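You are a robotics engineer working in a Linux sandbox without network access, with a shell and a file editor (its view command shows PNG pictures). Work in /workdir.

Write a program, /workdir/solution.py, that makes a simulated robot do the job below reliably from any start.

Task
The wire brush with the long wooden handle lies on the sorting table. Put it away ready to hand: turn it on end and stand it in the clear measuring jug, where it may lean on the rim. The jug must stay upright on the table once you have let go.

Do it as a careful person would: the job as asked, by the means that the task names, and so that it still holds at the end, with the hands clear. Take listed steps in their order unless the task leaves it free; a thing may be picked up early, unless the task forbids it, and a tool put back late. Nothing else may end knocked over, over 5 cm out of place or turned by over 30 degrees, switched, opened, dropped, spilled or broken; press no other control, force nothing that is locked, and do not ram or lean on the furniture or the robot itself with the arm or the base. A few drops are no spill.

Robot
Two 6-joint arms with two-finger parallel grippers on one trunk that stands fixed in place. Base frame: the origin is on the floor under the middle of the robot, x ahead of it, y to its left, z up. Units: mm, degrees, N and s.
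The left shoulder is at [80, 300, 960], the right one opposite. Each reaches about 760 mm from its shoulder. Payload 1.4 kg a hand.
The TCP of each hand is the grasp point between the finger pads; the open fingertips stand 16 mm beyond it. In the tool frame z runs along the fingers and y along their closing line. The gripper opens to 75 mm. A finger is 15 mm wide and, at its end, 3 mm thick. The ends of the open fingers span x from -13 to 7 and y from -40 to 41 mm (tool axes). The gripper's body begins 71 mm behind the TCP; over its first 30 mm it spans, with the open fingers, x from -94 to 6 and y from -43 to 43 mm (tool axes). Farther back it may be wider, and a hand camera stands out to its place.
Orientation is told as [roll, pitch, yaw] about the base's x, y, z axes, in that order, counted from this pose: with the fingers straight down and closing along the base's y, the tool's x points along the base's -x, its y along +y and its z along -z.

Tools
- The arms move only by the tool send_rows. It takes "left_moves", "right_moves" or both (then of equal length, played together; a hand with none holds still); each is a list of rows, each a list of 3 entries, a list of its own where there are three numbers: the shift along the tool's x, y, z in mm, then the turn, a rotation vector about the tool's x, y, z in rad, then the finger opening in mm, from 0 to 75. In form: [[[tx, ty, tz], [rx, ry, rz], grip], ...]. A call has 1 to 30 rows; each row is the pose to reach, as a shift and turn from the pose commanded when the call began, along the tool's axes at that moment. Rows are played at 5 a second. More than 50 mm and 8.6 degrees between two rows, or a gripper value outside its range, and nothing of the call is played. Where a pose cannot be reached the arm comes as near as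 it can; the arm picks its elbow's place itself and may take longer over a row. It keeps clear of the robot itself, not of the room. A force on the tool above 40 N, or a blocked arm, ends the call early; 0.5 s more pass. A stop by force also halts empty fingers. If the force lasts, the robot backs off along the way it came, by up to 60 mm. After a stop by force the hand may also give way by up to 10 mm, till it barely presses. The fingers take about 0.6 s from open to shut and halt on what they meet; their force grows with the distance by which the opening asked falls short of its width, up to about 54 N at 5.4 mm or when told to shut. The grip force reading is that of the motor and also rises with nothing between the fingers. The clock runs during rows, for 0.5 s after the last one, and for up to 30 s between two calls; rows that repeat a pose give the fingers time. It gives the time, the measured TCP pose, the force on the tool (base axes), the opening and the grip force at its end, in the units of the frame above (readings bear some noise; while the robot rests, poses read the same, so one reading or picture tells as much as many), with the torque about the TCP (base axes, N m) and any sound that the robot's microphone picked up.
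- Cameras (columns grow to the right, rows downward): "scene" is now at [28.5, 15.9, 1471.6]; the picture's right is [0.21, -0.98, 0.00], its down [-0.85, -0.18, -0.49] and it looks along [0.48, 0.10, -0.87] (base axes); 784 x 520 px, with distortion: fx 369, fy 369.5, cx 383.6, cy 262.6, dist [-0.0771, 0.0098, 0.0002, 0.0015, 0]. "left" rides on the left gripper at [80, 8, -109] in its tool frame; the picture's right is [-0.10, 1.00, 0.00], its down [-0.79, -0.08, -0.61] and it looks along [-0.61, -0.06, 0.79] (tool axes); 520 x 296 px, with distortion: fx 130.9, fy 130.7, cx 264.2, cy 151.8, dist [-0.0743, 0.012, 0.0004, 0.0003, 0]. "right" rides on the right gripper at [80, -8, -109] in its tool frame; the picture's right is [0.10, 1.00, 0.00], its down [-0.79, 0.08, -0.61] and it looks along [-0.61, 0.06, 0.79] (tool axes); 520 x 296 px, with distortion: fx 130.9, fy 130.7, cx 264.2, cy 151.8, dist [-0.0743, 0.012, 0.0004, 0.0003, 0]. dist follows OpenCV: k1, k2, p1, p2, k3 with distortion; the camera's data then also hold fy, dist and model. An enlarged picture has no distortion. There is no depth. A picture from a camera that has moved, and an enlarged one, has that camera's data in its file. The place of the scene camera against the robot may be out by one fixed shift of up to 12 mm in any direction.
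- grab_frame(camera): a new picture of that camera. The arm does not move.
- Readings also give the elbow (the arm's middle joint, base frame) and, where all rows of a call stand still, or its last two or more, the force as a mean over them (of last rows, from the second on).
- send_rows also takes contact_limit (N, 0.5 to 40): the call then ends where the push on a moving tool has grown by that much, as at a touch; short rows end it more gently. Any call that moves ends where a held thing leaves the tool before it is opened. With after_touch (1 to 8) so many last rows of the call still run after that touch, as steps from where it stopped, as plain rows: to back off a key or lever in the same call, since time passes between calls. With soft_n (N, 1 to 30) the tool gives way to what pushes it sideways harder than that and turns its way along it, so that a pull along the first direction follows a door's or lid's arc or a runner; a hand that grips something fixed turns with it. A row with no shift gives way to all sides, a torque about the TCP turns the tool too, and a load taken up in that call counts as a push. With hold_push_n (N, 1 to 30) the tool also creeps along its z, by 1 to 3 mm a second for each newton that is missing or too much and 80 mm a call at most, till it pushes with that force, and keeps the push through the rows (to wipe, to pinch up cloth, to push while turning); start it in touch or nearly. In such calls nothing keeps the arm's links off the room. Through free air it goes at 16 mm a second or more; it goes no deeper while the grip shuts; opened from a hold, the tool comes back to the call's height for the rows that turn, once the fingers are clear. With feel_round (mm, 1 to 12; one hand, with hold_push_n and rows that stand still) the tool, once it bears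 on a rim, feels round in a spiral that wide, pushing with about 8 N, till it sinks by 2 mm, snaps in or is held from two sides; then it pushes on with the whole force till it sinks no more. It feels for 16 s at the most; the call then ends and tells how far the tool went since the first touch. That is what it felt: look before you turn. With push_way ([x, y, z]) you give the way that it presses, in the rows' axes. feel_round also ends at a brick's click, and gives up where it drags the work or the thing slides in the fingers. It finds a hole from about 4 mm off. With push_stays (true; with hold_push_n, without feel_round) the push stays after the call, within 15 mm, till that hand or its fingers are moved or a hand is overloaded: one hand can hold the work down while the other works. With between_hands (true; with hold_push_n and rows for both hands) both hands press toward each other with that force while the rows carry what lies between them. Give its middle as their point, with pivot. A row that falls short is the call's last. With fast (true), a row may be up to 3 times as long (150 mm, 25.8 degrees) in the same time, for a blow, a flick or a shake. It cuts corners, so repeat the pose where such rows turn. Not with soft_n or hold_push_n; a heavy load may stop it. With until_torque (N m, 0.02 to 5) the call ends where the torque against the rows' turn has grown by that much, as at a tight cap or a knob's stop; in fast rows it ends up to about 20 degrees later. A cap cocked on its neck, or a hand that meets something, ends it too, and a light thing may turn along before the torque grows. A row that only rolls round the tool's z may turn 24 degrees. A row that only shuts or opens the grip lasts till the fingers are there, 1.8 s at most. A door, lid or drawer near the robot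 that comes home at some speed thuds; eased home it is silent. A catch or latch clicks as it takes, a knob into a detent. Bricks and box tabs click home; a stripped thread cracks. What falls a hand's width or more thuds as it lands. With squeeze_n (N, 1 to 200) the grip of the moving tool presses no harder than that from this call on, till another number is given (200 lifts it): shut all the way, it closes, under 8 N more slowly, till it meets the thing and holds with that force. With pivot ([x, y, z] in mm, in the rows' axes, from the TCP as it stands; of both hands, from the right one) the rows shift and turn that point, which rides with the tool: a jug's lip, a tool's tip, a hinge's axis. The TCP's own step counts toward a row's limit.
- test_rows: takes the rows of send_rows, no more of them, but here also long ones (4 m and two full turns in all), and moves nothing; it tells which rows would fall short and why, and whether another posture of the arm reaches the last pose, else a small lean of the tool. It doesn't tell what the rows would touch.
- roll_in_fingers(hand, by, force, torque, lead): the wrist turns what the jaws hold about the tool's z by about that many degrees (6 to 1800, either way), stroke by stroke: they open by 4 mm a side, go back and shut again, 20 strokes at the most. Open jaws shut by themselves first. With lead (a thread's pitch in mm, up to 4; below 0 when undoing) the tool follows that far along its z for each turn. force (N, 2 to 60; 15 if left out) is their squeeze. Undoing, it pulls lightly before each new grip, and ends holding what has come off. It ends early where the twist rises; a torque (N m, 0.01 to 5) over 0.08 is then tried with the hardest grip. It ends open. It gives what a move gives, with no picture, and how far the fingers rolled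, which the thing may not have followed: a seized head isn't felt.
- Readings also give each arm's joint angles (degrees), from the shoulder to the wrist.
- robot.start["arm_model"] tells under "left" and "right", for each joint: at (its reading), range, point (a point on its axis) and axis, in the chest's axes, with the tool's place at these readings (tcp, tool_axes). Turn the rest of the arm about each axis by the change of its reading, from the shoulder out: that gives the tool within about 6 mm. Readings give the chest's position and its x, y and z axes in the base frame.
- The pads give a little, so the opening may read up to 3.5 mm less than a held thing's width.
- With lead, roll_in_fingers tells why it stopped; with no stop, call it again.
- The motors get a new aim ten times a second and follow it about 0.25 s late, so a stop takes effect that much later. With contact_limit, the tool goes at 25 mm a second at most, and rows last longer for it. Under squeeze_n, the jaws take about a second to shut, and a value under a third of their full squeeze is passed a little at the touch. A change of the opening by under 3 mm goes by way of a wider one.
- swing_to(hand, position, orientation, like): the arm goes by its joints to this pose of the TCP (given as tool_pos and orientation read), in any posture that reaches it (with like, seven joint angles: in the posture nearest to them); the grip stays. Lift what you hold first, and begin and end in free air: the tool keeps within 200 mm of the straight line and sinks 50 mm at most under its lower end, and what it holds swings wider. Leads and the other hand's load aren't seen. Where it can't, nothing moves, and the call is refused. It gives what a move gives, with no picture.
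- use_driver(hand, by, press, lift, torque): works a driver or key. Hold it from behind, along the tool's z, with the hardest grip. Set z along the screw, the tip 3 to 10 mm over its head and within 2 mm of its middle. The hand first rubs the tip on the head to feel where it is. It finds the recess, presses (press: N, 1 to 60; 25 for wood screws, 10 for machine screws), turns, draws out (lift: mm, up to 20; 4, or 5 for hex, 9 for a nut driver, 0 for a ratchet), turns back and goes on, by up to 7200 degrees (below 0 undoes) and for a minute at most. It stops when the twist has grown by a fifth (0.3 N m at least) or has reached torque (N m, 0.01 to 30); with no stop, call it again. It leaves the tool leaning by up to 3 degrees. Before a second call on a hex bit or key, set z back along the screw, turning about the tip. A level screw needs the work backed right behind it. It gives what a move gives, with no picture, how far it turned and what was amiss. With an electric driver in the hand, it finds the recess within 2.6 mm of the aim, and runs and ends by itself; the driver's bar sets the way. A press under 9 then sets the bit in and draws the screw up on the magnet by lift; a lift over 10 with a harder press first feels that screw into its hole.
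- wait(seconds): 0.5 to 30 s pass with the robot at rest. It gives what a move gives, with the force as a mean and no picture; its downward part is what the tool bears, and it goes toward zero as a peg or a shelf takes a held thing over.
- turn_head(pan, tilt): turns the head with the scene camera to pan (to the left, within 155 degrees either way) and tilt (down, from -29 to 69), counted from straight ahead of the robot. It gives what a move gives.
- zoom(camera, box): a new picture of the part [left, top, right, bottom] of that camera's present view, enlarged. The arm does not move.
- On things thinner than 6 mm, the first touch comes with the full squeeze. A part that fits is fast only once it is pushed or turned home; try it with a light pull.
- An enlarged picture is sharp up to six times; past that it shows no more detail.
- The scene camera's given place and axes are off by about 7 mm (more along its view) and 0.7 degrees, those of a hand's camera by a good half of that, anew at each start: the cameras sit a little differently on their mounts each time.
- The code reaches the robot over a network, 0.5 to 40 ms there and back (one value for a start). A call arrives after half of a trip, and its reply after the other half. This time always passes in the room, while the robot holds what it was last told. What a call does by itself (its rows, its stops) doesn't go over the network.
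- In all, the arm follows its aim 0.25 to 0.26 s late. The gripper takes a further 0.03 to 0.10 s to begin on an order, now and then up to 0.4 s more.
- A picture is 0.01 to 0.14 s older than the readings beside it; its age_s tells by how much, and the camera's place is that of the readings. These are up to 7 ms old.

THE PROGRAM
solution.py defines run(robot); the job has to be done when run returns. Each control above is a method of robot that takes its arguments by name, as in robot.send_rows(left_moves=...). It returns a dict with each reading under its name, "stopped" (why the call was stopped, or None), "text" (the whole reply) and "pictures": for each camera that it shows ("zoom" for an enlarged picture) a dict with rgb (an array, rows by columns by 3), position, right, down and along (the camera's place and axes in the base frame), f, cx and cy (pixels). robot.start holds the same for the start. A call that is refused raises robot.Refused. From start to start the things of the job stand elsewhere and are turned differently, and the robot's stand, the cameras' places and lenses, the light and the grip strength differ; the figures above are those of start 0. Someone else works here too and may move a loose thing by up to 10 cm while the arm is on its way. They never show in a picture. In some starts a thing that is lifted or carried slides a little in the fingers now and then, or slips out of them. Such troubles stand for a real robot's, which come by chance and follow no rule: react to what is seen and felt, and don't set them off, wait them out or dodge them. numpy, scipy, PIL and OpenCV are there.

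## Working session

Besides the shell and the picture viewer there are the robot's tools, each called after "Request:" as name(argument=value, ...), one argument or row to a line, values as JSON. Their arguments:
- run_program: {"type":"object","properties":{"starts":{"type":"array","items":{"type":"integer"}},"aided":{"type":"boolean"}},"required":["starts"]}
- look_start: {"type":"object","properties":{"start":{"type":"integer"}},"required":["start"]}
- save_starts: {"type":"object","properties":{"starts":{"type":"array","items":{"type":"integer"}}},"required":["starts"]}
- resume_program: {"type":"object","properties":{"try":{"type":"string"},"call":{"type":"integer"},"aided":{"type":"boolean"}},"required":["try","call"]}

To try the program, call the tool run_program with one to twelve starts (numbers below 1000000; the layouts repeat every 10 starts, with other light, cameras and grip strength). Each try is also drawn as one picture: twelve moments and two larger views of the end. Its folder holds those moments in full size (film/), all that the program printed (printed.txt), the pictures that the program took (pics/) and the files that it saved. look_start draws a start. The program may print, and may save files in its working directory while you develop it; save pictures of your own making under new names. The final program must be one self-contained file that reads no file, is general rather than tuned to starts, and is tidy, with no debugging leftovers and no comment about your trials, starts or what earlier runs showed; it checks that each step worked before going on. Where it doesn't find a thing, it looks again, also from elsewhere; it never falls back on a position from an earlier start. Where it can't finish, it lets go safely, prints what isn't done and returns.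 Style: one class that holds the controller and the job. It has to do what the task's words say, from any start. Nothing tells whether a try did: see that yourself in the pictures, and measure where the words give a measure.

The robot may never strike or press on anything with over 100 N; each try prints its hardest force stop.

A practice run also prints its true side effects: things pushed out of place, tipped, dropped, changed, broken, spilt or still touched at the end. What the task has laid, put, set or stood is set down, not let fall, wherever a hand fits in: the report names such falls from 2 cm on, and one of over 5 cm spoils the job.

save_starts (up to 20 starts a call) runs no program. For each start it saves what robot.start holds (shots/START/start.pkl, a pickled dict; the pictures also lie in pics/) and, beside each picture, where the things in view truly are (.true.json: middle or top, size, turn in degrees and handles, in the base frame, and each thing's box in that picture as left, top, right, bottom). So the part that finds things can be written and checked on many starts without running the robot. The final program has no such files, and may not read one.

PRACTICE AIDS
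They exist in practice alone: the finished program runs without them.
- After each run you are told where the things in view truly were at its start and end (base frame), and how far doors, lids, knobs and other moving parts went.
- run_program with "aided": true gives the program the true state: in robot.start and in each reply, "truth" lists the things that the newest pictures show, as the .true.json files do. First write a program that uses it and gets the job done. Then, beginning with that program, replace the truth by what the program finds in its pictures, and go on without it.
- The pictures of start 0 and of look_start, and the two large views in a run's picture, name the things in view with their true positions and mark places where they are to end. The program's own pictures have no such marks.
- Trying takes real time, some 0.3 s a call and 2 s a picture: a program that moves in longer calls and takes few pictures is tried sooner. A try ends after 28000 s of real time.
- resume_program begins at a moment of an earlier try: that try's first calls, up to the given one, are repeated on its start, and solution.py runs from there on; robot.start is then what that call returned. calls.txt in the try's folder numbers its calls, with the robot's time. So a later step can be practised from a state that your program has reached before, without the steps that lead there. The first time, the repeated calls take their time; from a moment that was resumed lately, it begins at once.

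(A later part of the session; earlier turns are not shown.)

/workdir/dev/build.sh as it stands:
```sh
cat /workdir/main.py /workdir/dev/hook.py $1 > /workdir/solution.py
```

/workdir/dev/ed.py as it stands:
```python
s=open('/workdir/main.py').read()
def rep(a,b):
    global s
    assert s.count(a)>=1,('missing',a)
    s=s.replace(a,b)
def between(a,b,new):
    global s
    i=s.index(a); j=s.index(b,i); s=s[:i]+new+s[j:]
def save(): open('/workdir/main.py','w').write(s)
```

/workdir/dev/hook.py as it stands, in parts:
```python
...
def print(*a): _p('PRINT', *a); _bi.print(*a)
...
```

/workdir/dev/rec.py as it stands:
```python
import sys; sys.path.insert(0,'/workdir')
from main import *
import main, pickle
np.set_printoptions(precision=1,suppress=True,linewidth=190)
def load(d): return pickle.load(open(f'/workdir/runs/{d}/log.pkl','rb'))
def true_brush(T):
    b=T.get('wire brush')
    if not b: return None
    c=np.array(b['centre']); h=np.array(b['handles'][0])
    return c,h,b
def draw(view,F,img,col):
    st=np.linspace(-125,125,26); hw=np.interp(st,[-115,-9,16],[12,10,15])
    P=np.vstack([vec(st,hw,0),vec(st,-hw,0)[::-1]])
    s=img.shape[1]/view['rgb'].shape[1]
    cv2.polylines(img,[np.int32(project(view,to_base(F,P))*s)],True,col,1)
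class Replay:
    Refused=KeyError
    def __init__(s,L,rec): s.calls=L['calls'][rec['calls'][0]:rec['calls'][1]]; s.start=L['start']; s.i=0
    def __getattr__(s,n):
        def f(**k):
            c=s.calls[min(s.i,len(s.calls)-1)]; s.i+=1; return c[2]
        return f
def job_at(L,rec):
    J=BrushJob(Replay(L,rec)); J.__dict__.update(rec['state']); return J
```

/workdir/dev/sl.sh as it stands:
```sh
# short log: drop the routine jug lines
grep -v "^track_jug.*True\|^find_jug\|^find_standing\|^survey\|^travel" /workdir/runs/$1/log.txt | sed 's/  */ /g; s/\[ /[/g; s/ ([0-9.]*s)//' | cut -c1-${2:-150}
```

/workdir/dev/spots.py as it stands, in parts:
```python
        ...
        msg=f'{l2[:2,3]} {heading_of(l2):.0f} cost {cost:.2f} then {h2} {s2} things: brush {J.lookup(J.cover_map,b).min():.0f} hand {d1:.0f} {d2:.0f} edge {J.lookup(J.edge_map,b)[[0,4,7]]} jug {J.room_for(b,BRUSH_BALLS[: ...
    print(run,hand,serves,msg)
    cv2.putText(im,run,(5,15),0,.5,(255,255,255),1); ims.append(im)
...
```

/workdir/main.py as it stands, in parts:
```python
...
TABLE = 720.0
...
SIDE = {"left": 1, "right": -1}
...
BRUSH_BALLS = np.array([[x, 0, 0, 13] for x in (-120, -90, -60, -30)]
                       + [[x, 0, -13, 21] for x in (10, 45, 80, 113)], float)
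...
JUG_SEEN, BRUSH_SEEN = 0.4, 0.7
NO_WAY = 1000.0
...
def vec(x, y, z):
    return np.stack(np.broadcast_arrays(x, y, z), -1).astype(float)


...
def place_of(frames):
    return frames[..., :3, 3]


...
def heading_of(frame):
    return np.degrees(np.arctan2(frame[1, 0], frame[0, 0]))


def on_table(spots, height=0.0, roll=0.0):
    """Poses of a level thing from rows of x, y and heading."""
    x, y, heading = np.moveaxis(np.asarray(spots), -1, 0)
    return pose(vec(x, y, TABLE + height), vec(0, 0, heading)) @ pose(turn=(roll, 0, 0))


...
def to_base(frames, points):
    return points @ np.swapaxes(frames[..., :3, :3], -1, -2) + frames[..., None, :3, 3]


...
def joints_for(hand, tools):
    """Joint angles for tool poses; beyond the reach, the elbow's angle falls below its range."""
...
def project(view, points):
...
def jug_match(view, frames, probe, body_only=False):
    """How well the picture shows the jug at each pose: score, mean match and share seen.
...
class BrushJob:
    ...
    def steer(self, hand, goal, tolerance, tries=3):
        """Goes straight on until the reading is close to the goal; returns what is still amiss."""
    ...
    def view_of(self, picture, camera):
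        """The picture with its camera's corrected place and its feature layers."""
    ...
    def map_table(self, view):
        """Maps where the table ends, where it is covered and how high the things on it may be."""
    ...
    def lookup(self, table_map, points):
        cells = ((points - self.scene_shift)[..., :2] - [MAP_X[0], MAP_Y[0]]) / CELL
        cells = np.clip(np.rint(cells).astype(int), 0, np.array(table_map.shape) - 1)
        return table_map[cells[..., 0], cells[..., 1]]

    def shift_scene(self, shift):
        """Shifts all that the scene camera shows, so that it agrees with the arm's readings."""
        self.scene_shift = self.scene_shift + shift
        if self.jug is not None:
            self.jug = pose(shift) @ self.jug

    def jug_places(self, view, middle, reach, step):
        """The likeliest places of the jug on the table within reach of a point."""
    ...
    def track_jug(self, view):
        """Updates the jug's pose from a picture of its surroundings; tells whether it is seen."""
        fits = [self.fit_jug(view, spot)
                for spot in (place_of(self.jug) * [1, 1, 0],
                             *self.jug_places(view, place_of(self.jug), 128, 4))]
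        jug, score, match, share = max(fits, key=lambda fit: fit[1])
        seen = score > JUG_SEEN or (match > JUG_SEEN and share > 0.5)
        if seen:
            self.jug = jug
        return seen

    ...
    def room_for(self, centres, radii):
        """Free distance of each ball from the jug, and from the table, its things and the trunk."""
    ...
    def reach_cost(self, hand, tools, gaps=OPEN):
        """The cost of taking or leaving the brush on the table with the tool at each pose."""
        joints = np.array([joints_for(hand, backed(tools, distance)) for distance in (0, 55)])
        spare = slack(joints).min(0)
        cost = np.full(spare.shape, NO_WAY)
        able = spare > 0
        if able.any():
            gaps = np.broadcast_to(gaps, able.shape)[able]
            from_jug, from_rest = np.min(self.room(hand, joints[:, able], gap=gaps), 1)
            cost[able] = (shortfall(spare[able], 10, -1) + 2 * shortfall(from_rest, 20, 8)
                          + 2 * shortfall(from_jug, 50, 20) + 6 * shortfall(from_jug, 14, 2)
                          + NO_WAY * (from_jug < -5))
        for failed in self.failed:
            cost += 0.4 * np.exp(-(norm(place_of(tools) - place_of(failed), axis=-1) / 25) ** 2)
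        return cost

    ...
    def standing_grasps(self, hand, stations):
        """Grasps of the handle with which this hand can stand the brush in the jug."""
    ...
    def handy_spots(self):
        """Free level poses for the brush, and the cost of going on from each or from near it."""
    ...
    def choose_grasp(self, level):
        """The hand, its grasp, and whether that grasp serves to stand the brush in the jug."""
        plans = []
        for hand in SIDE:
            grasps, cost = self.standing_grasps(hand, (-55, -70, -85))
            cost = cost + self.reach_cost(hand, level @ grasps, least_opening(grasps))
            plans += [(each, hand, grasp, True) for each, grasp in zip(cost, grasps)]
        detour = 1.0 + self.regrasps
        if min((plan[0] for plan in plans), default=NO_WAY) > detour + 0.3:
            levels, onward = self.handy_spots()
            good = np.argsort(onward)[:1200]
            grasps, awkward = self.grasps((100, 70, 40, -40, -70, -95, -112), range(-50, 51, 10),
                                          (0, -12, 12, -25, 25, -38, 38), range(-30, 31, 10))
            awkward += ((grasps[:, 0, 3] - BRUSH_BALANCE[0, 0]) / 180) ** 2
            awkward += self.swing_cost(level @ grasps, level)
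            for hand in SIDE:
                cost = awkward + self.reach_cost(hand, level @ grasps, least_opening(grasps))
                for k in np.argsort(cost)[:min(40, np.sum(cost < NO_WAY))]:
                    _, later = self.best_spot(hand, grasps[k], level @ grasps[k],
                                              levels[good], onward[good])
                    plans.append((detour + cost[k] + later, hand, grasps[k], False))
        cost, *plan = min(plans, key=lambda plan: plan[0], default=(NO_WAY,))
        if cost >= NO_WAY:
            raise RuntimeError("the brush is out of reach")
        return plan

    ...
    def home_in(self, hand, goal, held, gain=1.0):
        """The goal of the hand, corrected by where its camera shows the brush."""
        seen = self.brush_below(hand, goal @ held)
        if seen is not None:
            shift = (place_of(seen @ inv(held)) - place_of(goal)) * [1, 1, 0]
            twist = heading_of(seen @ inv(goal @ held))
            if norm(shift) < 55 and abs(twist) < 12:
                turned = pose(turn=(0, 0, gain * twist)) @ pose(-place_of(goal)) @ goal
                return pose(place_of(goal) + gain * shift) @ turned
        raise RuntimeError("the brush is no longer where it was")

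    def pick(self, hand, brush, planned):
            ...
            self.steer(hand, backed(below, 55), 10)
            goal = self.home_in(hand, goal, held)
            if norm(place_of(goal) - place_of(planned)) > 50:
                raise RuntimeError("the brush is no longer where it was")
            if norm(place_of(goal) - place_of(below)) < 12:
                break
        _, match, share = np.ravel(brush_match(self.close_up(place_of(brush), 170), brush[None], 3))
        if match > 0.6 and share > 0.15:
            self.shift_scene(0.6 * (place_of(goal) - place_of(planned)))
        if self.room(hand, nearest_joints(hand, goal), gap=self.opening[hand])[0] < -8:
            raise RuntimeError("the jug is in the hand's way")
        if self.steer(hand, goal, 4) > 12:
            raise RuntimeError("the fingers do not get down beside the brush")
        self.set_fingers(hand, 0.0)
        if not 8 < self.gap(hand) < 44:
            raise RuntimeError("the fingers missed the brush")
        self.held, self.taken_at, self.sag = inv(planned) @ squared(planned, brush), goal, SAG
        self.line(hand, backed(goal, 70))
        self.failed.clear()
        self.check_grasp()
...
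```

```bash
cd /workdir/dev; sh sl.sh 018_start84 | sed -n '3,19p'; cat > e5.py <<'E'
from ed import *
rep('''        seen = score > JUG_SEEN or (match > JUG_SEEN and share > 0.5)
''','''        seen = match > JUG_SEEN and (score > JUG_SEEN or share > 0.5)
''')
rep('''            shift = (place_of(seen @ inv(held)) - place_of(goal)) * [1, 1, 0]
            twist = heading_of(seen @ inv(goal @ held))
''','''            shift = place_of(seen @ inv(held)) - place_of(goal)
            lifted = (goal @ held)[2, 3] - TABLE - self.rest[0]
            shift[2] = np.clip(0.6 * (shift[2] + lifted), -6, 6) - lifted
            twist = heading_of(seen @ inv(goal @ held))
''')
rep('''self.shift_scene(0.6 * (place_of(goal) - place_of(planned)))''','''self.shift_scene((place_of(goal) - place_of(planned)) * [0.6, 0.6, 0])''')
rep('''if self.steer(hand, goal, 4) > 12:''','''if self.steer(hand, goal, 4) > min(12 + 4 * len(self.failed), 24):''')
rep('''            cost += 0.4 * np.exp(-(norm(place_of(tools) - place_of(failed), axis=-1) / 25) ** 2)
''','''            likeness = np.exp(-(norm(place_of(tools) - place_of(failed), axis=-1) / 25) ** 2)
            cost += likeness * np.clip(0.25 * cost, 0.4, 20)
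''')
save()
E
python e5.py; cat > l4.py <<'E'
from rec import *
import sys
L=load(sys.argv[1])
r=[r for r in L['rec'] if r['name']=='choose_grasp'][0]; J=job_at(L,r)
J.map_table(J.view_of(J.scene,'scene')); level=r['args'][0]
hand,grasp,_=J.choose_grasp(level); print(hand,grasp[:3,3],grasp[:3,2])
levels,onward=J.handy_spots()
rc=J.reach_cost(hand,levels@grasp); way=norm(joints_for(hand,levels@grasp)-joints_for(hand,level@grasp),axis=-1)/400
for h in SIDE:
    g,c=J.standing_grasps(h,(-70,)); print(h,[(round(float(np.degrees(np.arcsin(x[0,2])))),int(np.sign(x[0,0])),round(float(y),2)) for x,y in zip(g,c)])
for name,tot in (('onward',onward.copy()),('total',onward+rc+way)):
  print(name)
  for _ in range(6):
    k=tot.argmin(); l=levels[k]; b=to_base(l,BRUSH_BALLS[:,:3])
    print(l[:2,3],round(heading_of(l)),f'on {onward[k]:.2f} reach {rc[k]:.2f} way {way[k]:.2f} edge {J.lookup(J.edge_map,b)[4:].min():.0f} free {J.lookup(J.free_map,b).min():.0f} cover {J.lookup(J.cover_map,b).min():.0f} jug {J.room_for(b,BRUSH_BALLS[:,3])[0].min():.0f}')
    tot[(norm(place_of(levels)-place_of(l),axis=1)<70)&(levels[:,:3,0]@l[:3,0]>0.8)]=1e9
E
python l4.py 018_start84
```

```text
find_lying_brush #6 [618.5 -93. ] -138 err c [8.5 -2. 0. ] h [7.7 -1.8 0. ] (33.0, 0.0) [0.94, 0.77, 0.65, 0.63]
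choose_grasp #6 right at [70. 0. -6.] z [-3.4 0. -9.4] x [9.4 -0. -3.4] serves False q [16.8 64.1 59.8 37.9 8.5 -24.2] room [115.9 26.5]
pick
 #7 t15.9 r n11 [494 -356 987] F[-9 1 -3] g71.9 
 #8 t18.6 r n11 [564 -140 898] F[0 0 1] g71.9 
brush_below #9 err c [-4.6 -8. -1.1] h [-3.2 -9.8 -3.8] [(0.82, 0.82, 1.0)]
 #10 t20.0 r n3 [557 -142 892] F[8 1 0] g71.9 
 #12 t22.6 r n8 [560 -142 809] F[5 1 2] g71.9 
brush_below #13 err c [0.4 -10.2 -5. ] h [1.8 -11.9 -7.8] [(0.87, 0.87, 1.0)]
 #15 t24.7 r n6 [556 -145 746] F[4 1 1] g71.9 
 #16 t26.4 r n4 [556 -145 744] F[0 0 0] g29.4 BRUSH [611 -92 740] y-137 t0 z720 
 #17 t28.3 r n7 [548 -149 804] F[0 0 -2] g29.4 BRUSH [603 -95 795] y-137 t3 z769 
brush_in_fingers #18 [74.3 -5.4 -3.5] turn [0.3 -3. 0. ] was [70. 0. -6.] err c [5. -10.9 -6.3] h [7.8 -13.6 -10. ] (0.8, 0.87, 0.36)
lay_down
 #19 t33.1 r n10 [596 -93 842] F[11 5 -1] g29.4 BRUSH [669 -88 855] y-178 t15 z804 
 #20 t35.5 r n9 [446 -94 813] F[6 3 -1] g29.4 BRUSH [500 -141 803] y138 t4 z775 
 #21 t37.2 r n6 [448 -92 762] F[0 0 1] g29.4 BRUSH [502 -140 753] y137 t4 z726 
right [70.  0. -6.] [-0.3  0.  -0.9]
left [(-8, 1, 3.01), (0, 1, 1.38), (10, -1, 7.55), (10, 1, 0.47), (20, -1, 3.09), (20, 1, 0.06), (30, -1, 1.81), (30, 1, 0.14), (40, -1, 1.34), (40, 1, 0.25)]
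right [(-8, 1, 1.09), (0, 1, 0.34), (10, 1, 0.1), (20, 1, 0.06), (30, 1, 0.14), (40, 1, 0.5)]
onward
[ 650. -180.] -45 on 1.28 reach 1000.00 way 0.47 edge 119 free 98 cover 234 jug 131
[620.  90.] -75 on 1.29 reach 1000.00 way 0.36 edge 220 free 102 cover 102 jug 89
[290. 210.] 90 on 1.34 reach 1000.00 way 0.61 edge 188 free 62 cover 68 jug 87
[ 620. -120.] 75 on 1.48 reach 1000.00 way 0.53 edge 130 free 45 cover 208 jug 135
[ 590. -120.] -15 on 1.84 reach 1000.00 way 0.49 edge 108 free 68 cover 220 jug 98
[290. 210.] -75 on 1.97 reach 4.81 way 0.12 edge 96 free 48 cover 85 jug 53
total
[ 470. -120.] 135 on 3.44 reach 0.05 way 0.29 edge 45 free 18 cover 303 jug 63
[290. 240.] -75 on 2.14 reach 4.14 way 0.12 edge 114 free 48 cover 68 jug 59
[320. 150.] -90 on 3.23 reach 3.40 way 0.13 edge 51 free 51 cover 82 jug 53
[350.   0.] -45 on 4.41 reach 2.34 way 0.22 edge 45 free 40 cover 255 jug 55
[350.   0.] 135 on 3.42 reach 4.99 way 0.35 edge 45 free 40 cover 255 jug 57
[350. 240.] -120 on 3.68 reach 7.25 way 0.13 edge 115 free 79 cover -8 jug 49
```

```bash
cd /workdir; diff dev/main_v4.py main.py
```

```text
650c650
<         seen = score > JUG_SEEN or (match > JUG_SEEN and share > 0.5)
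---
>         seen = match > JUG_SEEN and (score > JUG_SEEN or share > 0.5)
839c839,840
<             cost += 0.4 * np.exp(-(norm(place_of(tools) - place_of(failed), axis=-1) / 25) ** 2)
---
>             likeness = np.exp(-(norm(place_of(tools) - place_of(failed), axis=-1) / 25) ** 2)
>             cost += likeness * np.clip(0.25 * cost, 0.4, 20)
958c959,961
<             shift = (place_of(seen @ inv(held)) - place_of(goal)) * [1, 1, 0]
---
>             shift = place_of(seen @ inv(held)) - place_of(goal)
>             lifted = (goal @ held)[2, 3] - TABLE - self.rest[0]
>             shift[2] = np.clip(0.6 * (shift[2] + lifted), -6, 6) - lifted
988c991
<             self.shift_scene(0.6 * (place_of(goal) - place_of(planned)))
---
>             self.shift_scene((place_of(goal) - place_of(planned)) * [0.6, 0.6, 0])
991c994
<         if self.steer(hand, goal, 4) > 12:
---
>         if self.steer(hand, goal, 4) > min(12 + 4 * len(self.failed), 24):
```

```bash
cd /workdir/dev; cat > e6.py <<'E'
from ed import *
rep('''[:min(40, np.sum(cost < NO_WAY))]''','''[:min(200, np.sum(cost < NO_WAY))]''')
save()
E
python e6.py; sed -i 's/print(run,hand,serves,msg)/print(run,hand,serves,grasp[:3,3],grasp[:3,2]*10,f"{time.time()-t0:.0f}s",msg)/' spots.py; python spots.py 018_start84 014_start54 008_start44 018_start70 018_start77 018_start99 014_start156 013_start109
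```

```text
018_start84 right False [70.  0. -6.] [-7.5 -1.3 -6.4] 2s [290. 210.] -90 cost 2.68 then left True things: brush 62 hand 150 -65 edge [290.8 164.9  68.8] jug 79
014_start54 right False [70.  0. -6.] [-6.4  0.  -7.7] 2s [290. 210.] -75 cost 3.81 then left True things: brush 96 hand 127 -44 edge [280.1 159.4  90.5] jug 57
008_start44 right False [70.  0. -6.] [-6.4  0.  -7.7] 2s [290. 210.] -75 cost 2.69 then left True things: brush 96 hand 131 -44 edge [280.1 159.4  90.5] jug 61
018_start70 right False [-40.   0.  -6.] [ 6.3  1.1 -7.7] 3s [320. 180.] 90 cost 1.22 then left True things: brush 57 hand 110 159 edge [ 68.8 175.5 273.6] jug 109
018_start77 left False [70.   1.2 -5.9] [-6.4  1.6 -7.5] 4s [410. 240.] 135 cost 0.46 then left True things: brush 113 hand -2 93 edge [188.8 186.8 200.6] jug 140
018_start99 left False [40.   1.2 -5.9] [-6.4  1.6 -7.5] 3s [410. 210.] 135 cost 0.83 then left True things: brush 62 hand -44 52 edge [232.  227.4 258.2] jug 118
014_start156 right False [40.  0. -6.] [-1.7  0.  -9.8] 2s [ 560. -330.] -90 cost 1.34 then right True things: brush 288 hand 196 220 edge [96. 96. 96.] jug 288
013_start109 left False [40.  0. -6.] [-6.3  1.1 -7.7] 3s [410. 180.] -165 cost 0.83 then left True things: brush 97 hand 73 44 edge [311.2 198.1 118.1] jug 180
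```

View /tmp/top.png

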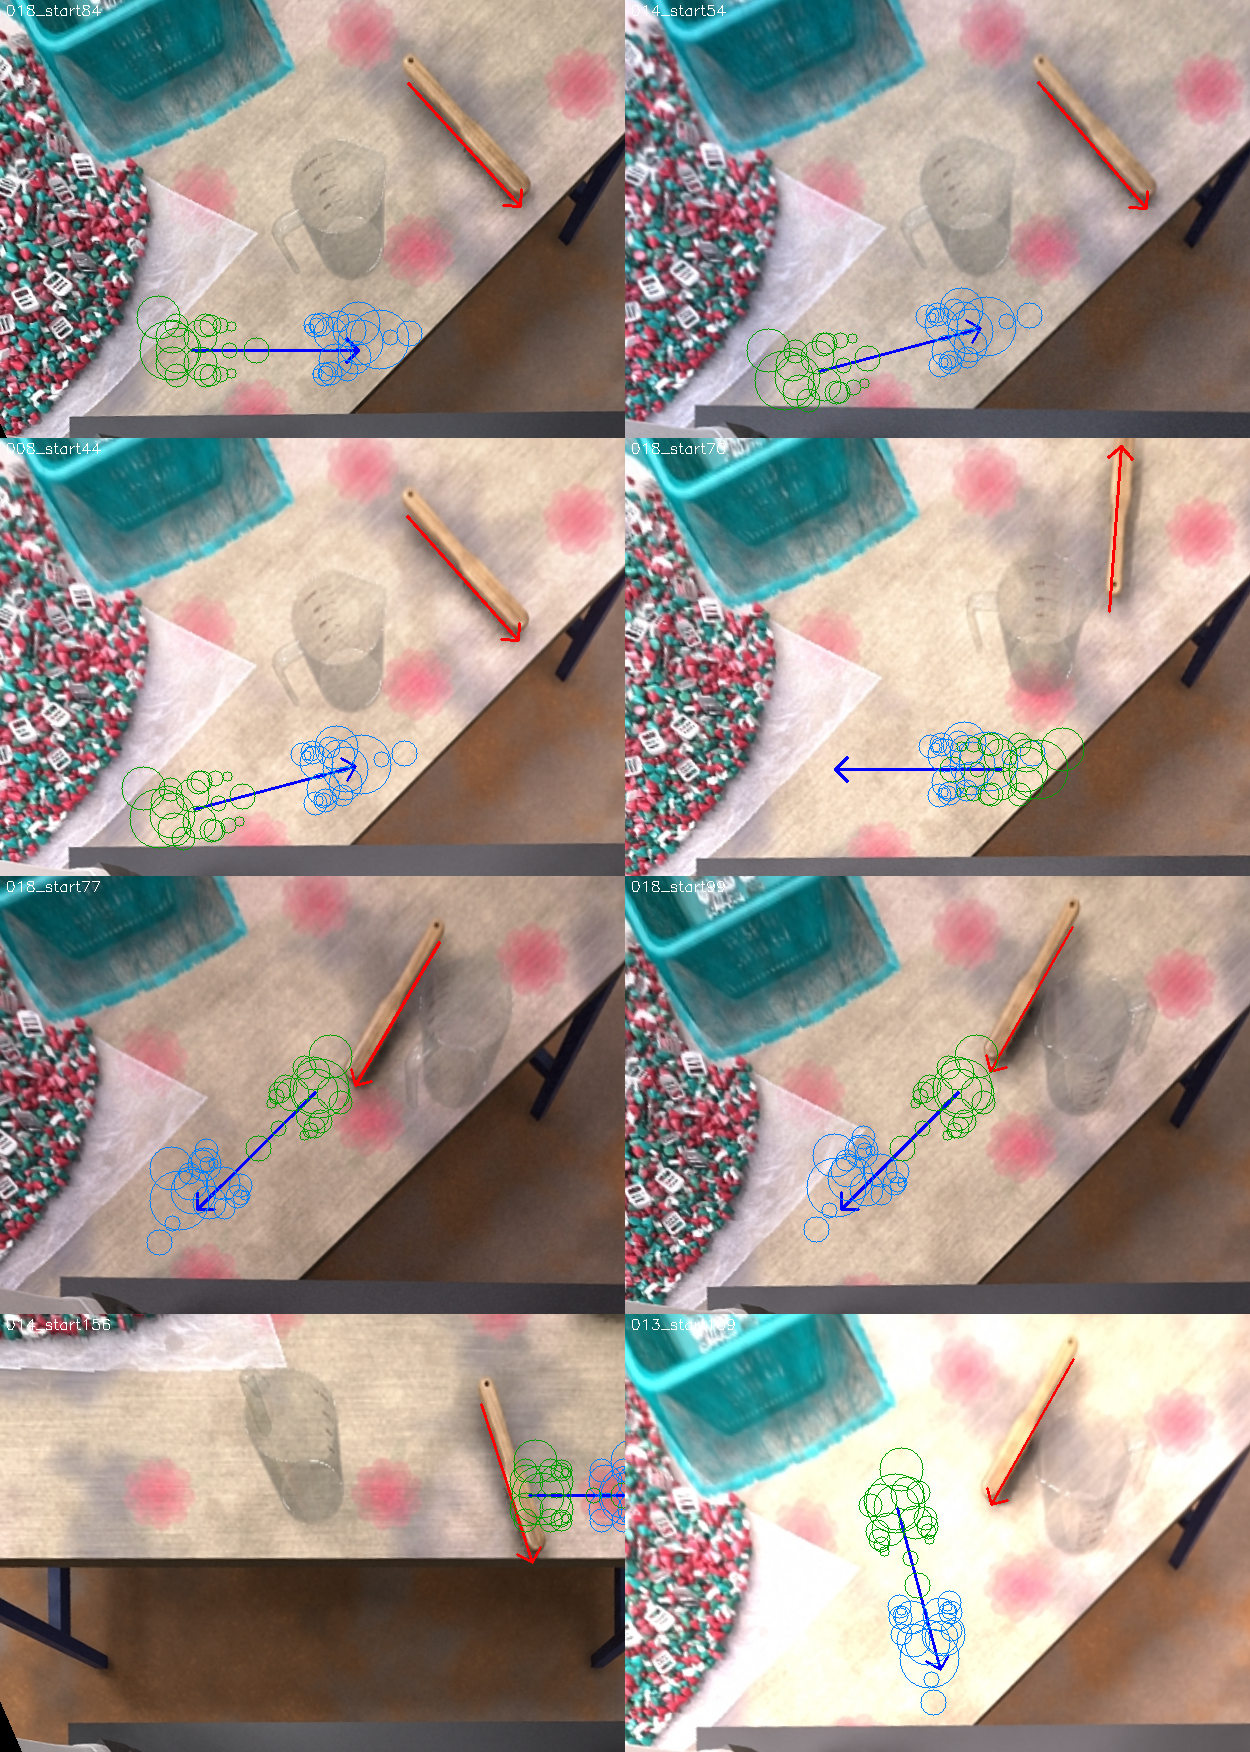

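```bash
cd /workdir; sh dev/build.sh; cp main.py dev/main_v5.py; sed -n 22,28p runs/018_start89/calls.txt; sed -n 13,20p runs/018_start97/calls.txt
```

```text
22 35.2 s send_rows
23 36.7 s send_rows
24 41.5 s send_rows
25 45.0 s send_rows
26 45.0 s grab_frame
27 45.6 s zoom
28 45.8 s zoom
13 24.2 s grab_frame
14 25.9 s send_rows
15 30.2 s send_rows
16 33.3 s send_rows
17 33.3 s grab_frame
18 33.8 s zoom
19 33.9 s zoom
20 34.1 s zoom
```

Request:
resume_program(
  try="018_start89",
  call=25,
  aided=true,
)

```text
start 89: the program ran to its end; ended at 445 s after 284 calls; force stops 0; side effects: none; picture: runs/019_start89/film.png
truly, at the start (base frame, mm): wire brush middle [646.0, -1.0, 740.0], turned 150.0 degrees; measuring jug middle [511.0, -87.0, 792.0], turned -71.0 degrees; buckle middle [384.0, 527.0, 744.0], turned -90.0 degrees; buckle middle [455.0, 521.0, 745.0], turned 72.0 degrees; buckle middle [411.0, 560.0, 754.0], turned -46.0 degrees; buckle middle [348.0, 560.0, 751.0], turned -37.0 degrees; buckle middle [534.0, 529.0, 739.0], turned 106.0 degrees; buckle middle [494.0, 559.0, 745.0], turned 98.0 degrees; buckle middle [456.0, 588.0, 752.0], turned 17.0 degrees; buckle middle [287.0, 566.0, 740.0], turned -49.0 degrees; buckle middle [320.0, 601.0, 762.0], turned 111.0 degrees; buckle middle [562.0, 563.0, 745.0], turned 173.0 degrees; buckle middle [512.0, 605.0, 746.0], turned 158.0 degrees; buckle middle [437.0, 644.0, 769.0], turned -75.0 degrees; buckle middle [383.0, 648.0, 775.0], turned 80.0 degrees; buckle middle [317.0, 626.0, 736.0], turned 53.0 degrees
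truly, at the end (base frame, mm): wire brush middle [594.0, -48.0, 738.0], turned 159.0 degrees; measuring jug middle [508.0, -98.0, 792.0], turned -74.0 degrees; buckle middle [348.0, 560.0, 751.0], turned -37.0 degrees; buckle middle [320.0, 601.0, 762.0], turned 111.0 degrees; buckle middle [287.0, 566.0, 740.0], turned -49.0 degrees; buckle middle [384.0, 527.0, 744.0], turned -90.0 degrees; buckle middle [411.0, 560.0, 754.0], turned -46.0 degrees; buckle middle [327.0, 655.0, 773.0], turned 43.0 degrees; buckle middle [286.0, 640.0, 757.0], turned 17.0 degrees; buckle middle [383.0, 648.0, 775.0], turned 80.0 degrees; buckle middle [386.0, 618.0, 746.0], turned 57.0 degrees; buckle middle [455.0, 521.0, 745.0], turned 72.0 degrees; buckle middle [347.0, 696.0, 784.0], turned 6.0 degrees; buckle middle [287.0, 684.0, 767.0], turned -32.0 degrees; buckle middle [456.0, 588.0, 752.0], turned 17.0 degrees; buckle middle [437.0, 644.0, 769.0], turned -75.0 degrees
Setback: the fingers do not get down beside the brush.
Setback: the fingers do not get down beside the brush.
Setback: the fingers do not get down beside the brush.
Setback: the jug is in the hand's way.
Setback: the fingers do not get down beside the brush.
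Setback: the jug is in the hand's way.
Setback: the jug is in the hand's way.
Setback: the jug is in the hand's way.
Setback: the jug is in the hand's way.
Setback: the jug is in the hand's way.
Setback: the jug is in the hand's way.
Setback: the jug is in the hand's way.
Setback: the jug is in the hand's way.
Setback: the jug is in the hand's way.
Not done: the brush was not seen standing in the jug.
```

Request:
resume_program(
  try="018_start97",
  call=16,
  aided=true,
)

```text
start 97: the program ran to its end; ended at 267 s after 377 calls; force stops 0; side effects: none; picture: runs/020_start97/film.png
truly, at the start (base frame, mm): wire brush middle [604.0, 14.0, 740.0], turned 150.0 degrees; measuring jug middle [503.0, -71.0, 792.0], turned 133.0 degrees; buckle middle [419.0, 562.0, 744.0], turned -90.0 degrees; buckle middle [490.0, 556.0, 745.0], turned 72.0 degrees; buckle middle [383.0, 596.0, 751.0], turned -37.0 degrees; buckle middle [447.0, 595.0, 754.0], turned -46.0 degrees; buckle middle [323.0, 601.0, 740.0], turned -49.0 degrees; buckle middle [570.0, 564.0, 739.0], turned 106.0 degrees; buckle middle [529.0, 595.0, 745.0], turned 98.0 degrees; buckle middle [492.0, 624.0, 752.0], turned 17.0 degrees; buckle middle [355.0, 637.0, 762.0], turned 111.0 degrees; buckle middle [598.0, 598.0, 745.0], turned 173.0 degrees; buckle middle [548.0, 640.0, 746.0], turned 158.0 degrees; buckle middle [419.0, 684.0, 775.0], turned 80.0 degrees; buckle middle [322.0, 675.0, 757.0], turned 17.0 degrees; buckle middle [472.0, 679.0, 769.0], turned -75.0 degrees
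truly, at the end (base frame, mm): wire brush middle [524.0, -87.0, 854.0], turned -111.0 degrees; measuring jug middle [494.0, -108.0, 792.0], turned 119.0 degrees; buckle middle [323.0, 601.0, 740.0], turned -49.0 degrees; buckle middle [383.0, 596.0, 751.0], turned -37.0 degrees; buckle middle [355.0, 637.0, 762.0], turned 111.0 degrees; buckle middle [419.0, 562.0, 744.0], turned -90.0 degrees; buckle middle [322.0, 675.0, 757.0], turned 17.0 degrees; buckle middle [447.0, 595.0, 754.0], turned -46.0 degrees; buckle middle [362.0, 691.0, 773.0], turned 43.0 degrees; buckle middle [419.0, 684.0, 775.0], turned 80.0 degrees; buckle middle [490.0, 556.0, 745.0], turned 72.0 degrees; buckle middle [422.0, 653.0, 746.0], turned 57.0 degrees; buckle middle [322.0, 720.0, 767.0], turned -32.0 degrees; buckle middle [382.0, 731.0, 784.0], turned 6.0 degrees; buckle middle [249.0, 711.0, 746.0], turned -134.0 degrees; buckle middle [401.0, 695.0, 750.0], turned 126.0 degrees
Setback: the jug is not to be seen.
Setback: the jug is not to be seen.
Setback: the jug is not to be seen.
Setback: the jug is not to be seen.
Setback: the jug is not to be seen.
Setback: the jug is not to be seen.
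Setback: the brush is no longer where it was.
Setback: the jug is not to be seen.
Setback: the jug is not to be seen.
Setback: the jug is not to be seen.
Setback: the jug is not to be seen.
Setback: the jug is not to be seen.
Not done: the brush was not seen standing in the jug.
```

```bash
cd /workdir; sh dev/sl.sh 019_start89 140 | grep -v "^pick\| l n1[0-9] \| r n1[0-9] " | head -64; echo; grep "^find_jug" runs/020_start97/log.txt | cut -c1-150 | head -14;  grep "^find_jug" runs/018_start97/log.txt | cut -c1-150
```

```text
find_lying_brush #4 [614.8 -23.8] 160 err c [13.8 1.2 2. ] h [14.1 2. 1. ] (7.0, 180.0) [0.89, 0.67, 0.64, 0.55]
choose_grasp #4 left at [-40. -3.8 8.2] z [-7.7 2.7 -5.8] x [6.4 3.2 -6.9] serves False q [-25.1 81.6 43.6 1.4 -11.9 -22.7] room [3.9 2.7]
brush_below #7 err c [10.3 -18.9 4.7] h [10.3 -19.4 4.6] [(0.66, 0.91, 0.45)]
 #8 t57.2 l n3 [661 -7 879] F[-6 3 0] g50.3 
 #10 t59.6 l n8 [660 -12 789] F[0 1 1] g50.3 
brush_below #11 err c [18.5 -22.3 4.5] h [19. -21.9 6. ] [(0.73, 0.75, 0.68)]
 #13 t61.5 l n4 [664 -35 786] F[-10 5 2] g50.3 
brush_below #14 err c [12.9 -17. 3.1] h [13.3 -17.5 5.3] [(0.68, 0.72, 0.64)]
 #16 t63.5 l n6 [662 -56 766] F[-8 5 8] g50.3 BRUSH [606 -38 738] y160 t176 z714 
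PRINT Setback: the fingers do not get down beside the brush.
 #17 t65.6 l n8 [661 -21 801] F[8 -4 -3] g50.3 BRUSH [594 -31 738] y158 t178 z715 JUG [511 -88 792] y-71 t0 z720 
find_lying_brush #25 [607.3 -29.9] 159 err c [13.3 1.1 2. ] h [14.1 1.5 1. ] (7.0, 180.0) [0.88, 0.81, 0.66, 0.61]
choose_grasp #25 left at [-40. -3.8 8.2] z [-7.7 2.7 -5.8] x [6.4 3.2 -6.9] serves False q [-25.9 80.4 46.1 0.1 -12.1 -22.5] room [-2.4 2.7]
brush_below #29 err c [26.1 -26.8 2.1] h [24.9 -29.7 -1.8] [(0.65, 0.91, 0.43)]
 #30 t88.7 l n4 [661 -15 881] F[-5 2 0] g50.3 
 #32 t91.4 l n9 [665 -22 781] F[1 0 0] g50.3 
brush_below #33 err c [12. -21.7 6.3] h [13.5 -20.7 7.8] [(0.7, 0.76, 0.64)]
 #35 t93.2 l n4 [651 -41 780] F[1 1 -1] g50.3 
brush_below #36 err c [12.6 -16.3 7.4] h [13. -17.5 8.3] [(0.69, 0.69, 0.68)]
 #38 t95.0 l n5 [653 -62 766] F[-12 8 5] g50.3 BRUSH [598 -39 738] y158 t176 z714 
PRINT Setback: the fingers do not get down beside the brush.
 #39 t97.1 l n8 [658 -28 814] F[1 0 -1] g50.3 BRUSH [591 -35 738] y158 t178 z715 
find_lying_brush #47 [604.7 -34. ] 159 err c [13.7 1. 2. ] h [13.5 1.3 1. ] (7.0, 180.0) [0.85, 0.79, 0.65, 0.61]
choose_grasp #47 left at [-40. -5.5 7.1] z [-7.7 4. -5.1] x [6.4 4.7 -6. ] serves False q [-23.4 82.2 47.6 -6.8 -21.6 -32.1] room [-1.4 -4.9
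brush_below #51 err c [15.3 -20.4 3.9] h [14.3 -21.9 2.6] [(0.66, 0.91, 0.45)]
 #52 t119.5 l n3 [659 -16 872] F[-12 4 0] g50.3 
 #54 t122.0 l n8 [656 -17 776] F[-8 3 1] g50.3 
brush_below #55 err c [22.5 -23.8 9.5] h [21.3 -25.9 8.3] [(0.74, 0.75, 0.68)]
 #57 t123.9 l n4 [665 -38 789] F[11 -4 -2] g50.3 
brush_below #58 err c [16.3 -19.8 6.6] h [16.1 -20. 7. ] [(0.68, 0.75, 0.59)]
 #60 t125.8 l n6 [660 -55 757] F[4 4 7] g50.3 BRUSH [590 -38 738] y159 t177 z715 JUG [511 -89 792] y-71 t0 z720 
PRINT Setback: the fingers do not get down beside the brush.
 #61 t128.0 l n8 [662 -12 797] F[15 -6 -4] g50.3 BRUSH [590 -37 738] y159 t178 z715 
find_lying_brush #69 [604.2 -36.1] 159 err c [14.2 0.9 2. ] h [13.2 1.9 1. ] (7.0, 180.0) [0.86, 0.84, 0.65, 0.6]
choose_grasp #69 left at [42.8 -4.8 7.1] z [-5.9 3.3 -7.4] x [7.1 6.5 -2.7] serves False q [-24.4 66.7 70.3 3.8 -17. -46.6] room [-3.1 -7.8]
brush_below #72 err c [5.3 -14.2 4.1] h [4. -14.6 4.2] [(0.85, 0.78, 0.84)]
 #73 t149.0 l n3 [572 31 870] F[10 -2 -1] g65.5 
 #75 t151.4 l n8 [569 27 780] F[-2 1 2] g65.5 
brush_below #76 err c [0.6 -10.9 8.7] h [-0.4 -11.1 10. ] [(0.9, 0.77, 0.93)]
 #78 t153.3 l n4 [547 6 776] F[7 -2 -1] g65.5 
brush_below #79 err c [-1.1 -7.6 14.8] h [-1.9 -7.3 16.7] [(0.83, 0.66, 0.8)]
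PRINT Setback: the jug is in the hand's way.
 #81 t155.6 l n7 [541 49 832] F[6 -2 -1] g65.5 
find_lying_brush #88 [604.3 -36.1] 159 err c [14.3 0.9 2. ] h [13.3 1.8 1. ] (7.0, 180.0) [0.87, 0.84, 0.65, 0.6]
choose_grasp #88 left at [-40. -5.5 7.1] z [-7.7 4. -5.1] x [6.4 4.7 -6. ] serves False q [-23.7 82.1 47.9 -7.1 -20.9 -32.6] room [-1.8 -4.9
brush_below #92 err c [13.7 -20. 4.8] h [12.1 -20.7 4. ] [(0.66, 0.92, 0.45)]
 #93 t176.5 l n3 [658 -17 871] F[-14 6 0] g50.3 
 #95 t178.9 l n8 [657 -21 781] F[8 -3 0] g50.3 
brush_below #96 err c [10.3 -18.1 9.6] h [9.7 -16.8 10.4] [(0.72, 0.78, 0.64)]
 #98 t180.6 l n3 [647 -30 771] F[11 -4 -4] g50.3 
 #99 t181.7 l n3 [651 -31 781] F[-4 1 -1] g50.3 
brush_below #100 err c [19.6 -19. 9.2] h [18.2 -19.6 9.4] [(0.7, 0.69, 0.68)]
 #102 t183.7 l n6 [654 -65 764] F[-13 8 7] g50.3 BRUSH [595 -47 738] y160 t177 z715 JUG [508 -98 792] y-74 t0 z720 
PRINT Setback: the fingers do not get down beside the brush.
 #103 t185.8 l n8 [667 -18 811] F[16 -7 -3] g50.3 BRUSH [594 -48 738] y159 t178 z715 
find_lying_brush #111 [608.2 -47.1] 160 err c [14.2 0.9 2. ] h [13.6 0.8 1. ] (7.0, 180.0) [0.85, 0.84, 0.65, 0.56]
choose_grasp #111 left at [40. -5.5 7.1] z [-6.4 4.7 -6. ] x [7.7 4. -5.1] serves False q [-24.1 68.3 72.3 -8.7 -25.3 -29.6] room [-9.9 -6. 
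brush_below #114 err c [17.9 -23.4 3. ] h [16.5 -25.6 2. ] [(0.81, 0.78, 0.77)]
 #115 t207.4 l n3 [596 -1 870] F[-12 4 0] g50.3 
 #117 t210.0 l n8 [595 -6 781] F[1 0 2] g50.3 
brush_below #118 err c [15.3 -22.6 5.4] h [14.3 -24.4 6.1] [(0.91, 0.79, 0.91)]
 #120 t211.9 l n4 [588 -19 779] F[0 0 1] g50.3 
brush_below #121 err c [11.6 -20.3 3.4] h [11.1 -21.4 5.1] [(0.9, 0.78, 0.91)]
PRINT Setback: the jug is in the hand's way.

find_jug #5 (0.8s) err [ 3.6 -9.1] yaw 144 [(0.43, 0.43, 1.0), (0.36, 0.36, 1.0), (0.34, 0.34, 1.0)]
find_jug #40 (0.8s) None [(0.36, 0.36, 1.0), (0.35, 0.35, 1.0), (0.35, 0.35, 1.0)]
find_jug #45 (0.6s) err [ 2.7 -6.3] yaw -1 [(0.54, 0.54, 1.0), (0.38, 0.38, 1.0), (0.35, 0.35, 1.0)]
find_jug #94 (0.7s) None [(0.35, 0.35, 1.0), (0.35, 0.35, 1.0), (0.35, 0.35, 1.0)]
find_jug #100 (0.8s) None [(0.37, 0.37, 1.0), (0.36, 0.36, 1.0), (0.36, 0.36, 1.0)]
find_jug #106 (0.8s) None [(0.38, 0.38, 1.0), (0.36, 0.36, 1.0), (0.36, 0.36, 1.0)]
find_jug #112 (0.8s) None [(0.37, 0.37, 1.0), (0.36, 0.36, 1.0), (0.36, 0.36, 1.0)]
find_jug #118 (0.7s) None [(0.35, 0.35, 1.0), (0.35, 0.35, 1.0), (0.34, 0.34, 1.0)]
find_jug #124 (0.8s) None [(0.39, 0.39, 1.0), (0.39, 0.39, 1.0), (0.36, 0.36, 1.0)]
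find_jug #130 (0.8s) None [(0.37, 0.37, 1.0), (0.36, 0.36, 1.0), (0.35, 0.35, 1.0)]
find_jug #136 (0.8s) None [(0.38, 0.38, 1.0), (0.36, 0.36, 1.0), (0.34, 0.34, 1.0)]
find_jug #142 (0.8s) None [(0.35, 0.35, 1.0), (0.34, 0.34, 1.0), (0.34, 0.34, 1.0)]
find_jug #148 (0.8s) None [(0.37, 0.37, 1.0), (0.36, 0.36, 1.0), (0.36, 0.36, 1.0)]
find_jug #154 (0.7s) None [(0.36, 0.36, 1.0), (0.35, 0.35, 1.0), (0.3, 0.3, 1.0)]
find_jug #5 (0.5s) err [ 2.7 -7.8] yaw -0 [(0.7, 0.7, 1.0)]
find_jug #21 (0.9s) err [ 2.6 -8.3] yaw -12 [(0.47, 0.47, 1.0), (0.35, 0.35, 1.0), (0.35, 0.35, 1.0)]
find_jug #49 (0.8s) err [ 3.7 -9.3] yaw 143 [(0.43, 0.43, 1.0), (0.35, 0.35, 1.0), (0.34, 0.34, 1.0)]
find_jug #73 (0.9s) err [ 3.  -8.3] yaw -11 [(0.45, 0.45, 1.0), (0.35, 0.35, 1.0), (0.34, 0.34, 1.0)]
find_jug #95 (0.5s) err [ 2.7 -7.3] yaw -1 [(0.52, 0.52, 1.0), (0.34, 0.34, 1.0)]
find_jug #129 (0.4s) err [ 1.7 -7.4] yaw -1 [(0.69, 0.69, 1.0)]
find_jug #171 (0.4s) err [ 1.5 -7.4] yaw -1 [(0.61, 0.61, 1.0)]
```

```bash
cd /workdir; sh dev/sl.sh 020_start97 140 | grep -v "^pick\| l n1[0-9] \| r n1[0-9] \|not to be seen" | head -32; grep -h "^find_jug" runs/008*/log.txt runs/01[3458]*/log.txt | grep -o "\[([0-9.]*" | cut -c3- | sort -n | uniq -c | awk '{printf "%s:%s ",$2,$1}'
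```

```text
find_lying_brush #6 [619.3 -64.8] 146 err c [10.3 -11.8 0. ] h [10.1 -11.7 0. ] (33.0, 0.0) [0.78, 0.65, 0.56, 0.55]
choose_grasp #6 left at [38.7 3.5 -4.7] z [-6.5 3.3 -6.8] x [7.1 5.9 -3.9] serves False q [-24.9 75.5 49.4 14.3 -25.6 -30.8] room [-3.5 7.2]
brush_below #9 err c [22.1 -22.1 7.3] h [20.4 -23.5 9. ] [(0.82, 0.86, 0.91)]
 #10 t45.2 l n3 [598 0 881] F[7 -1 0] g61.0 
 #12 t47.7 l n8 [612 -9 804] F[6 -1 0] g61.0 
 #13 t48.8 l n3 [613 -10 796] F[0 0 1] g61.0 
brush_below #14 err c [10.5 -18.9 6.9] h [8.7 -19.5 10.9] [(0.81, 0.85, 0.91)]
 #16 t50.8 l n4 [591 -19 784] F[8 -2 -1] g61.0 
 #17 t51.9 l n3 [593 -18 793] F[0 0 0] g61.0 
brush_below #18 err c [8.5 -14.6 9.2] h [7.1 -14.8 13.2] [(0.83, 0.83, 0.95)]
 #20 t53.9 l n6 [587 -47 763] F[-15 7 4] g61.0 
 #21 t55.0 l n3 [589 -50 763] F[8 -2 5] g60.8 
 #22 t56.2 l n3 [587 -50 764] F[10 -3 2] g60.8 
 #23 t57.7 l n4 [591 -53 770] F[-5 2 3] g29.7 BRUSH [612 -56 743] y164 t18 z719 JUG [494 -108 792] y119 t0 z720 
 #24 t59.8 l n8 [590 0 790] F[-1 -1 -4] g29.7 BRUSH [604 -5 760] y164 t17 z721 
brush_in_fingers #25 [26.8 -1.1 0.8] turn [3.3 3.6 2.7] was [38.7 3.5 -4.7] err c [12.5 -1.1 17.9] h [11.9 2.9 29.8] (0.63, 0.7, 0.64)
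lay_down
 #26 t64.1 l n9 [555 184 795] F[1 0 -2] g29.7 BRUSH [567 173 771] y156 t13 z731 
 #27 t66.2 l n8 [416 260 806] F[8 2 -3] g29.7 BRUSH [425 239 790] y131 t17 z753 
 #28 t68.0 l n6 [387 233 761] F[3 1 -2] g29.7 BRUSH [396 215 745] y132 t16 z707 
 #29 t69.1 l n3 [388 231 758] F[-3 0 1] g29.7 BRUSH [396 214 742] y132 t16 z705 
 #30 t70.3 l n3 [388 227 756] F[0 1 4] g29.7 BRUSH [396 209 742] y132 t17 z707 
 #31 t71.5 l n3 [388 228 757] F[2 0 0] g29.7 BRUSH [397 209 742] y132 t17 z707 
 #32 t73.2 l n4 [389 228 757] F[0 0 0] g71.7 BRUSH [389 207 740] y136 t0 z720 
 #33 t75.4 l n8 [424 267 828] F[-3 -1 1] g71.7 
 #34 t78.5 l n8 [379 395 946] F[5 1 1] g71.7 
 #35 t80.6 l n8 [285 479 1030] F[2 2 2] g71.7 
find_lying_brush #47 [386.9 209.2] 137 err c [-2.1 2.2 0. ] h [-1.8 3. 0. ] (33.0, 0.0) [0.84, 0.55, 0.53, 0.49]
choose_grasp #47 left at [-70. 0. -6.] z [1.7 0. -9.8] x [9.8 -0. 1.7] serves True q [-23.7 62.2 66.7 60.6 3.4 19.4] room [89.2 24.6]
 #49 t91.2 l n9 [450 156 892] F[-1 1 0] g71.7 
brush_below #50 err c [10.3 -13.4 -1.3] h [8.3 -14.9 -1.4] [(0.67, 0.7, 0.86)]
 #51 t92.7 l n4 [468 141 888] F[-11 6 -2] g71.7 
0.43:1 0.45:1 0.46:1 0.47:2 0.5:1 0.51:2 0.52:1 0.53:5 0.54:2 0.55:1 0.56:2 0.57:6 0.58:13 0.59:7 0.6:11 0.61:11 0.62:13 0.63:11 0.64:13 0.65:3 0.66:10 0.67:3 0.68:7 0.69:16 0.7:9 0.71:8 0.72:5 0.73:4 
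```

```bash
cd /workdir; cd dev; cat > jug97.py <<'E'
from rec import *
L=load('020_start97')
R=[r for r in L['rec'] if r['name']=='find_jug']
ims=[]
for r in R[:2]+R[3:7]:
    J=job_at(L,r); j=r['truth']['measuring jug']; a=np.radians(j['yaw'])
    c=np.array(j['centre'][:2])-14*np.array([np.cos(a),np.sin(a)])+[3,-7]
    ov=J.view_of(J.scene,'scene')
    print(r['calls'],'true',c,'edge',J.lookup(J.edge_map,vec(*c,0)),'cands',[s[:2] for s in J.jug_places(ov,(500,0),480,5)])
    sp=vec(c[0]+np.arange(-10,11,2.)[:,None],c[1]+np.arange(-10,11,2.),0).reshape(-1,3)
    print('  overview score true',jug_match(ov,on_table(sp),4,True)[0].max().round(2),'cands',[round(float(jug_match(ov,on_table(s[None]),4,True)[0][0]),2) for s in J.jug_places(ov,(500,0),480,5)])
    p=project(J.scene,vec(*c,TABLE+70)).astype(int)
    im=J.scene['rgb'][max(p[1]-60,0):p[1]+60,p[0]-70:p[0]+70,::-1]
    ims.append(cv2.resize(im,(420,360),interpolation=cv2.INTER_CUBIC))
cv2.imwrite('/tmp/j.png',np.vstack([np.hstack(ims[:3]),np.hstack(ims[3:])]))
E
python jug97.py; grep "^track_jug" ../runs/020_start97/log.txt | cut -c1-130
```

```text
(1, 5) true [515.5 -88.2] edge 51.22499389946279 cands [array([515., -85.]), array([910.,   5.]), array([885., -25.]), array([550., -10.])]
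  overview score true 0.48 cands [0.44, 0.44, 0.4, 0.39]
(36, 40) true [ 503.8 -127.2] edge 17.88854381999832 cands [array([910.,   5.]), array([ 505., -130.]), array([885., -25.]), array([875., -70.])]
  overview score true 0.45 cands [0.44, 0.44, 0.4, 0.38]
(90, 94) true [ 503.8 -127.2] edge -24.0 cands [array([910.,   5.]), array([885., -25.]), array([875., -70.]), array([ 550., -145.])]
  overview score true 0.18 cands [0.44, 0.4, 0.38, 0.37]
(96, 100) true [ 503.8 -127.2] edge -24.0 cands [array([875., -30.]), array([900., -10.]), array([ 550., -145.]), array([870., -75.])]
  overview score true 0.22 cands [0.42, 0.41, 0.37, 0.36]
(102, 106) true [ 503.8 -127.2] edge -24.0 cands [array([910.,   0.]), array([ 555., -150.]), array([885., -20.]), array([875., -65.])]
  overview score true 0.2 cands [0.48, 0.41, 0.39, 0.35]
(108, 112) true [ 503.8 -127.2] edge -24.0 cands [array([910.,   5.]), array([895., -15.]), array([875., -70.]), array([ 545., -145.])]
  overview score true 0.17 cands [0.45, 0.4, 0.39, 0.34]
track_jug #11 (0.3s) True [516.1 -90.3] err [ 3.6 -9.1] yaw 173 [(0.41, 0.41, 1.0), (0.41, 0.41, 1.0), (0.35, 0.36, 0.9)]
track_jug #15 (0.3s) True [516.1 -90.4] err [ 3.5 -9.1] yaw 173 [(0.42, 0.4, 0.97), (0.41, 0.4, 0.97), (0.3, 0.3, 1.0)]
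track_jug #52 (0.3s) True [ 503.3 -126.2] err [ 2.5 -5.9] yaw -1 [(0.48, 0.48, 1.0), (0.48, 0.48, 1.0), (0.27, 0.27, 1.0)]
track_jug #63 (0.3s) True [ 508.  -138.2] err [  7.2 -18. ] yaw -1 [(0.46, 0.46, 1.0), (0.46, 0.46, 1.0), (0.31, 0.31, 1.0)]
track_jug #66 (0.3s) True [ 516.1 -143. ] err [ 15.3 -22.8] yaw -1 [(0.5, 0.5, 1.0), (0.5, 0.5, 1.0), (0.29, 0.29, 1.0)]
track_jug #69 (0.3s) True [ 520.5 -143.8] err [ 19.7 -23.5] yaw -1 [(0.47, 0.47, 1.0), (0.47, 0.47, 1.0), (0.32, 0.32, 1.0)]
track_jug #78 (0.3s) True [ 519.9 -143.1] err [ 19.1 -22.9] yaw -1 [(0.42, 0.44, 0.97), (0.42, 0.43, 0.98), (0.35, 0.26, 0.09)]
```

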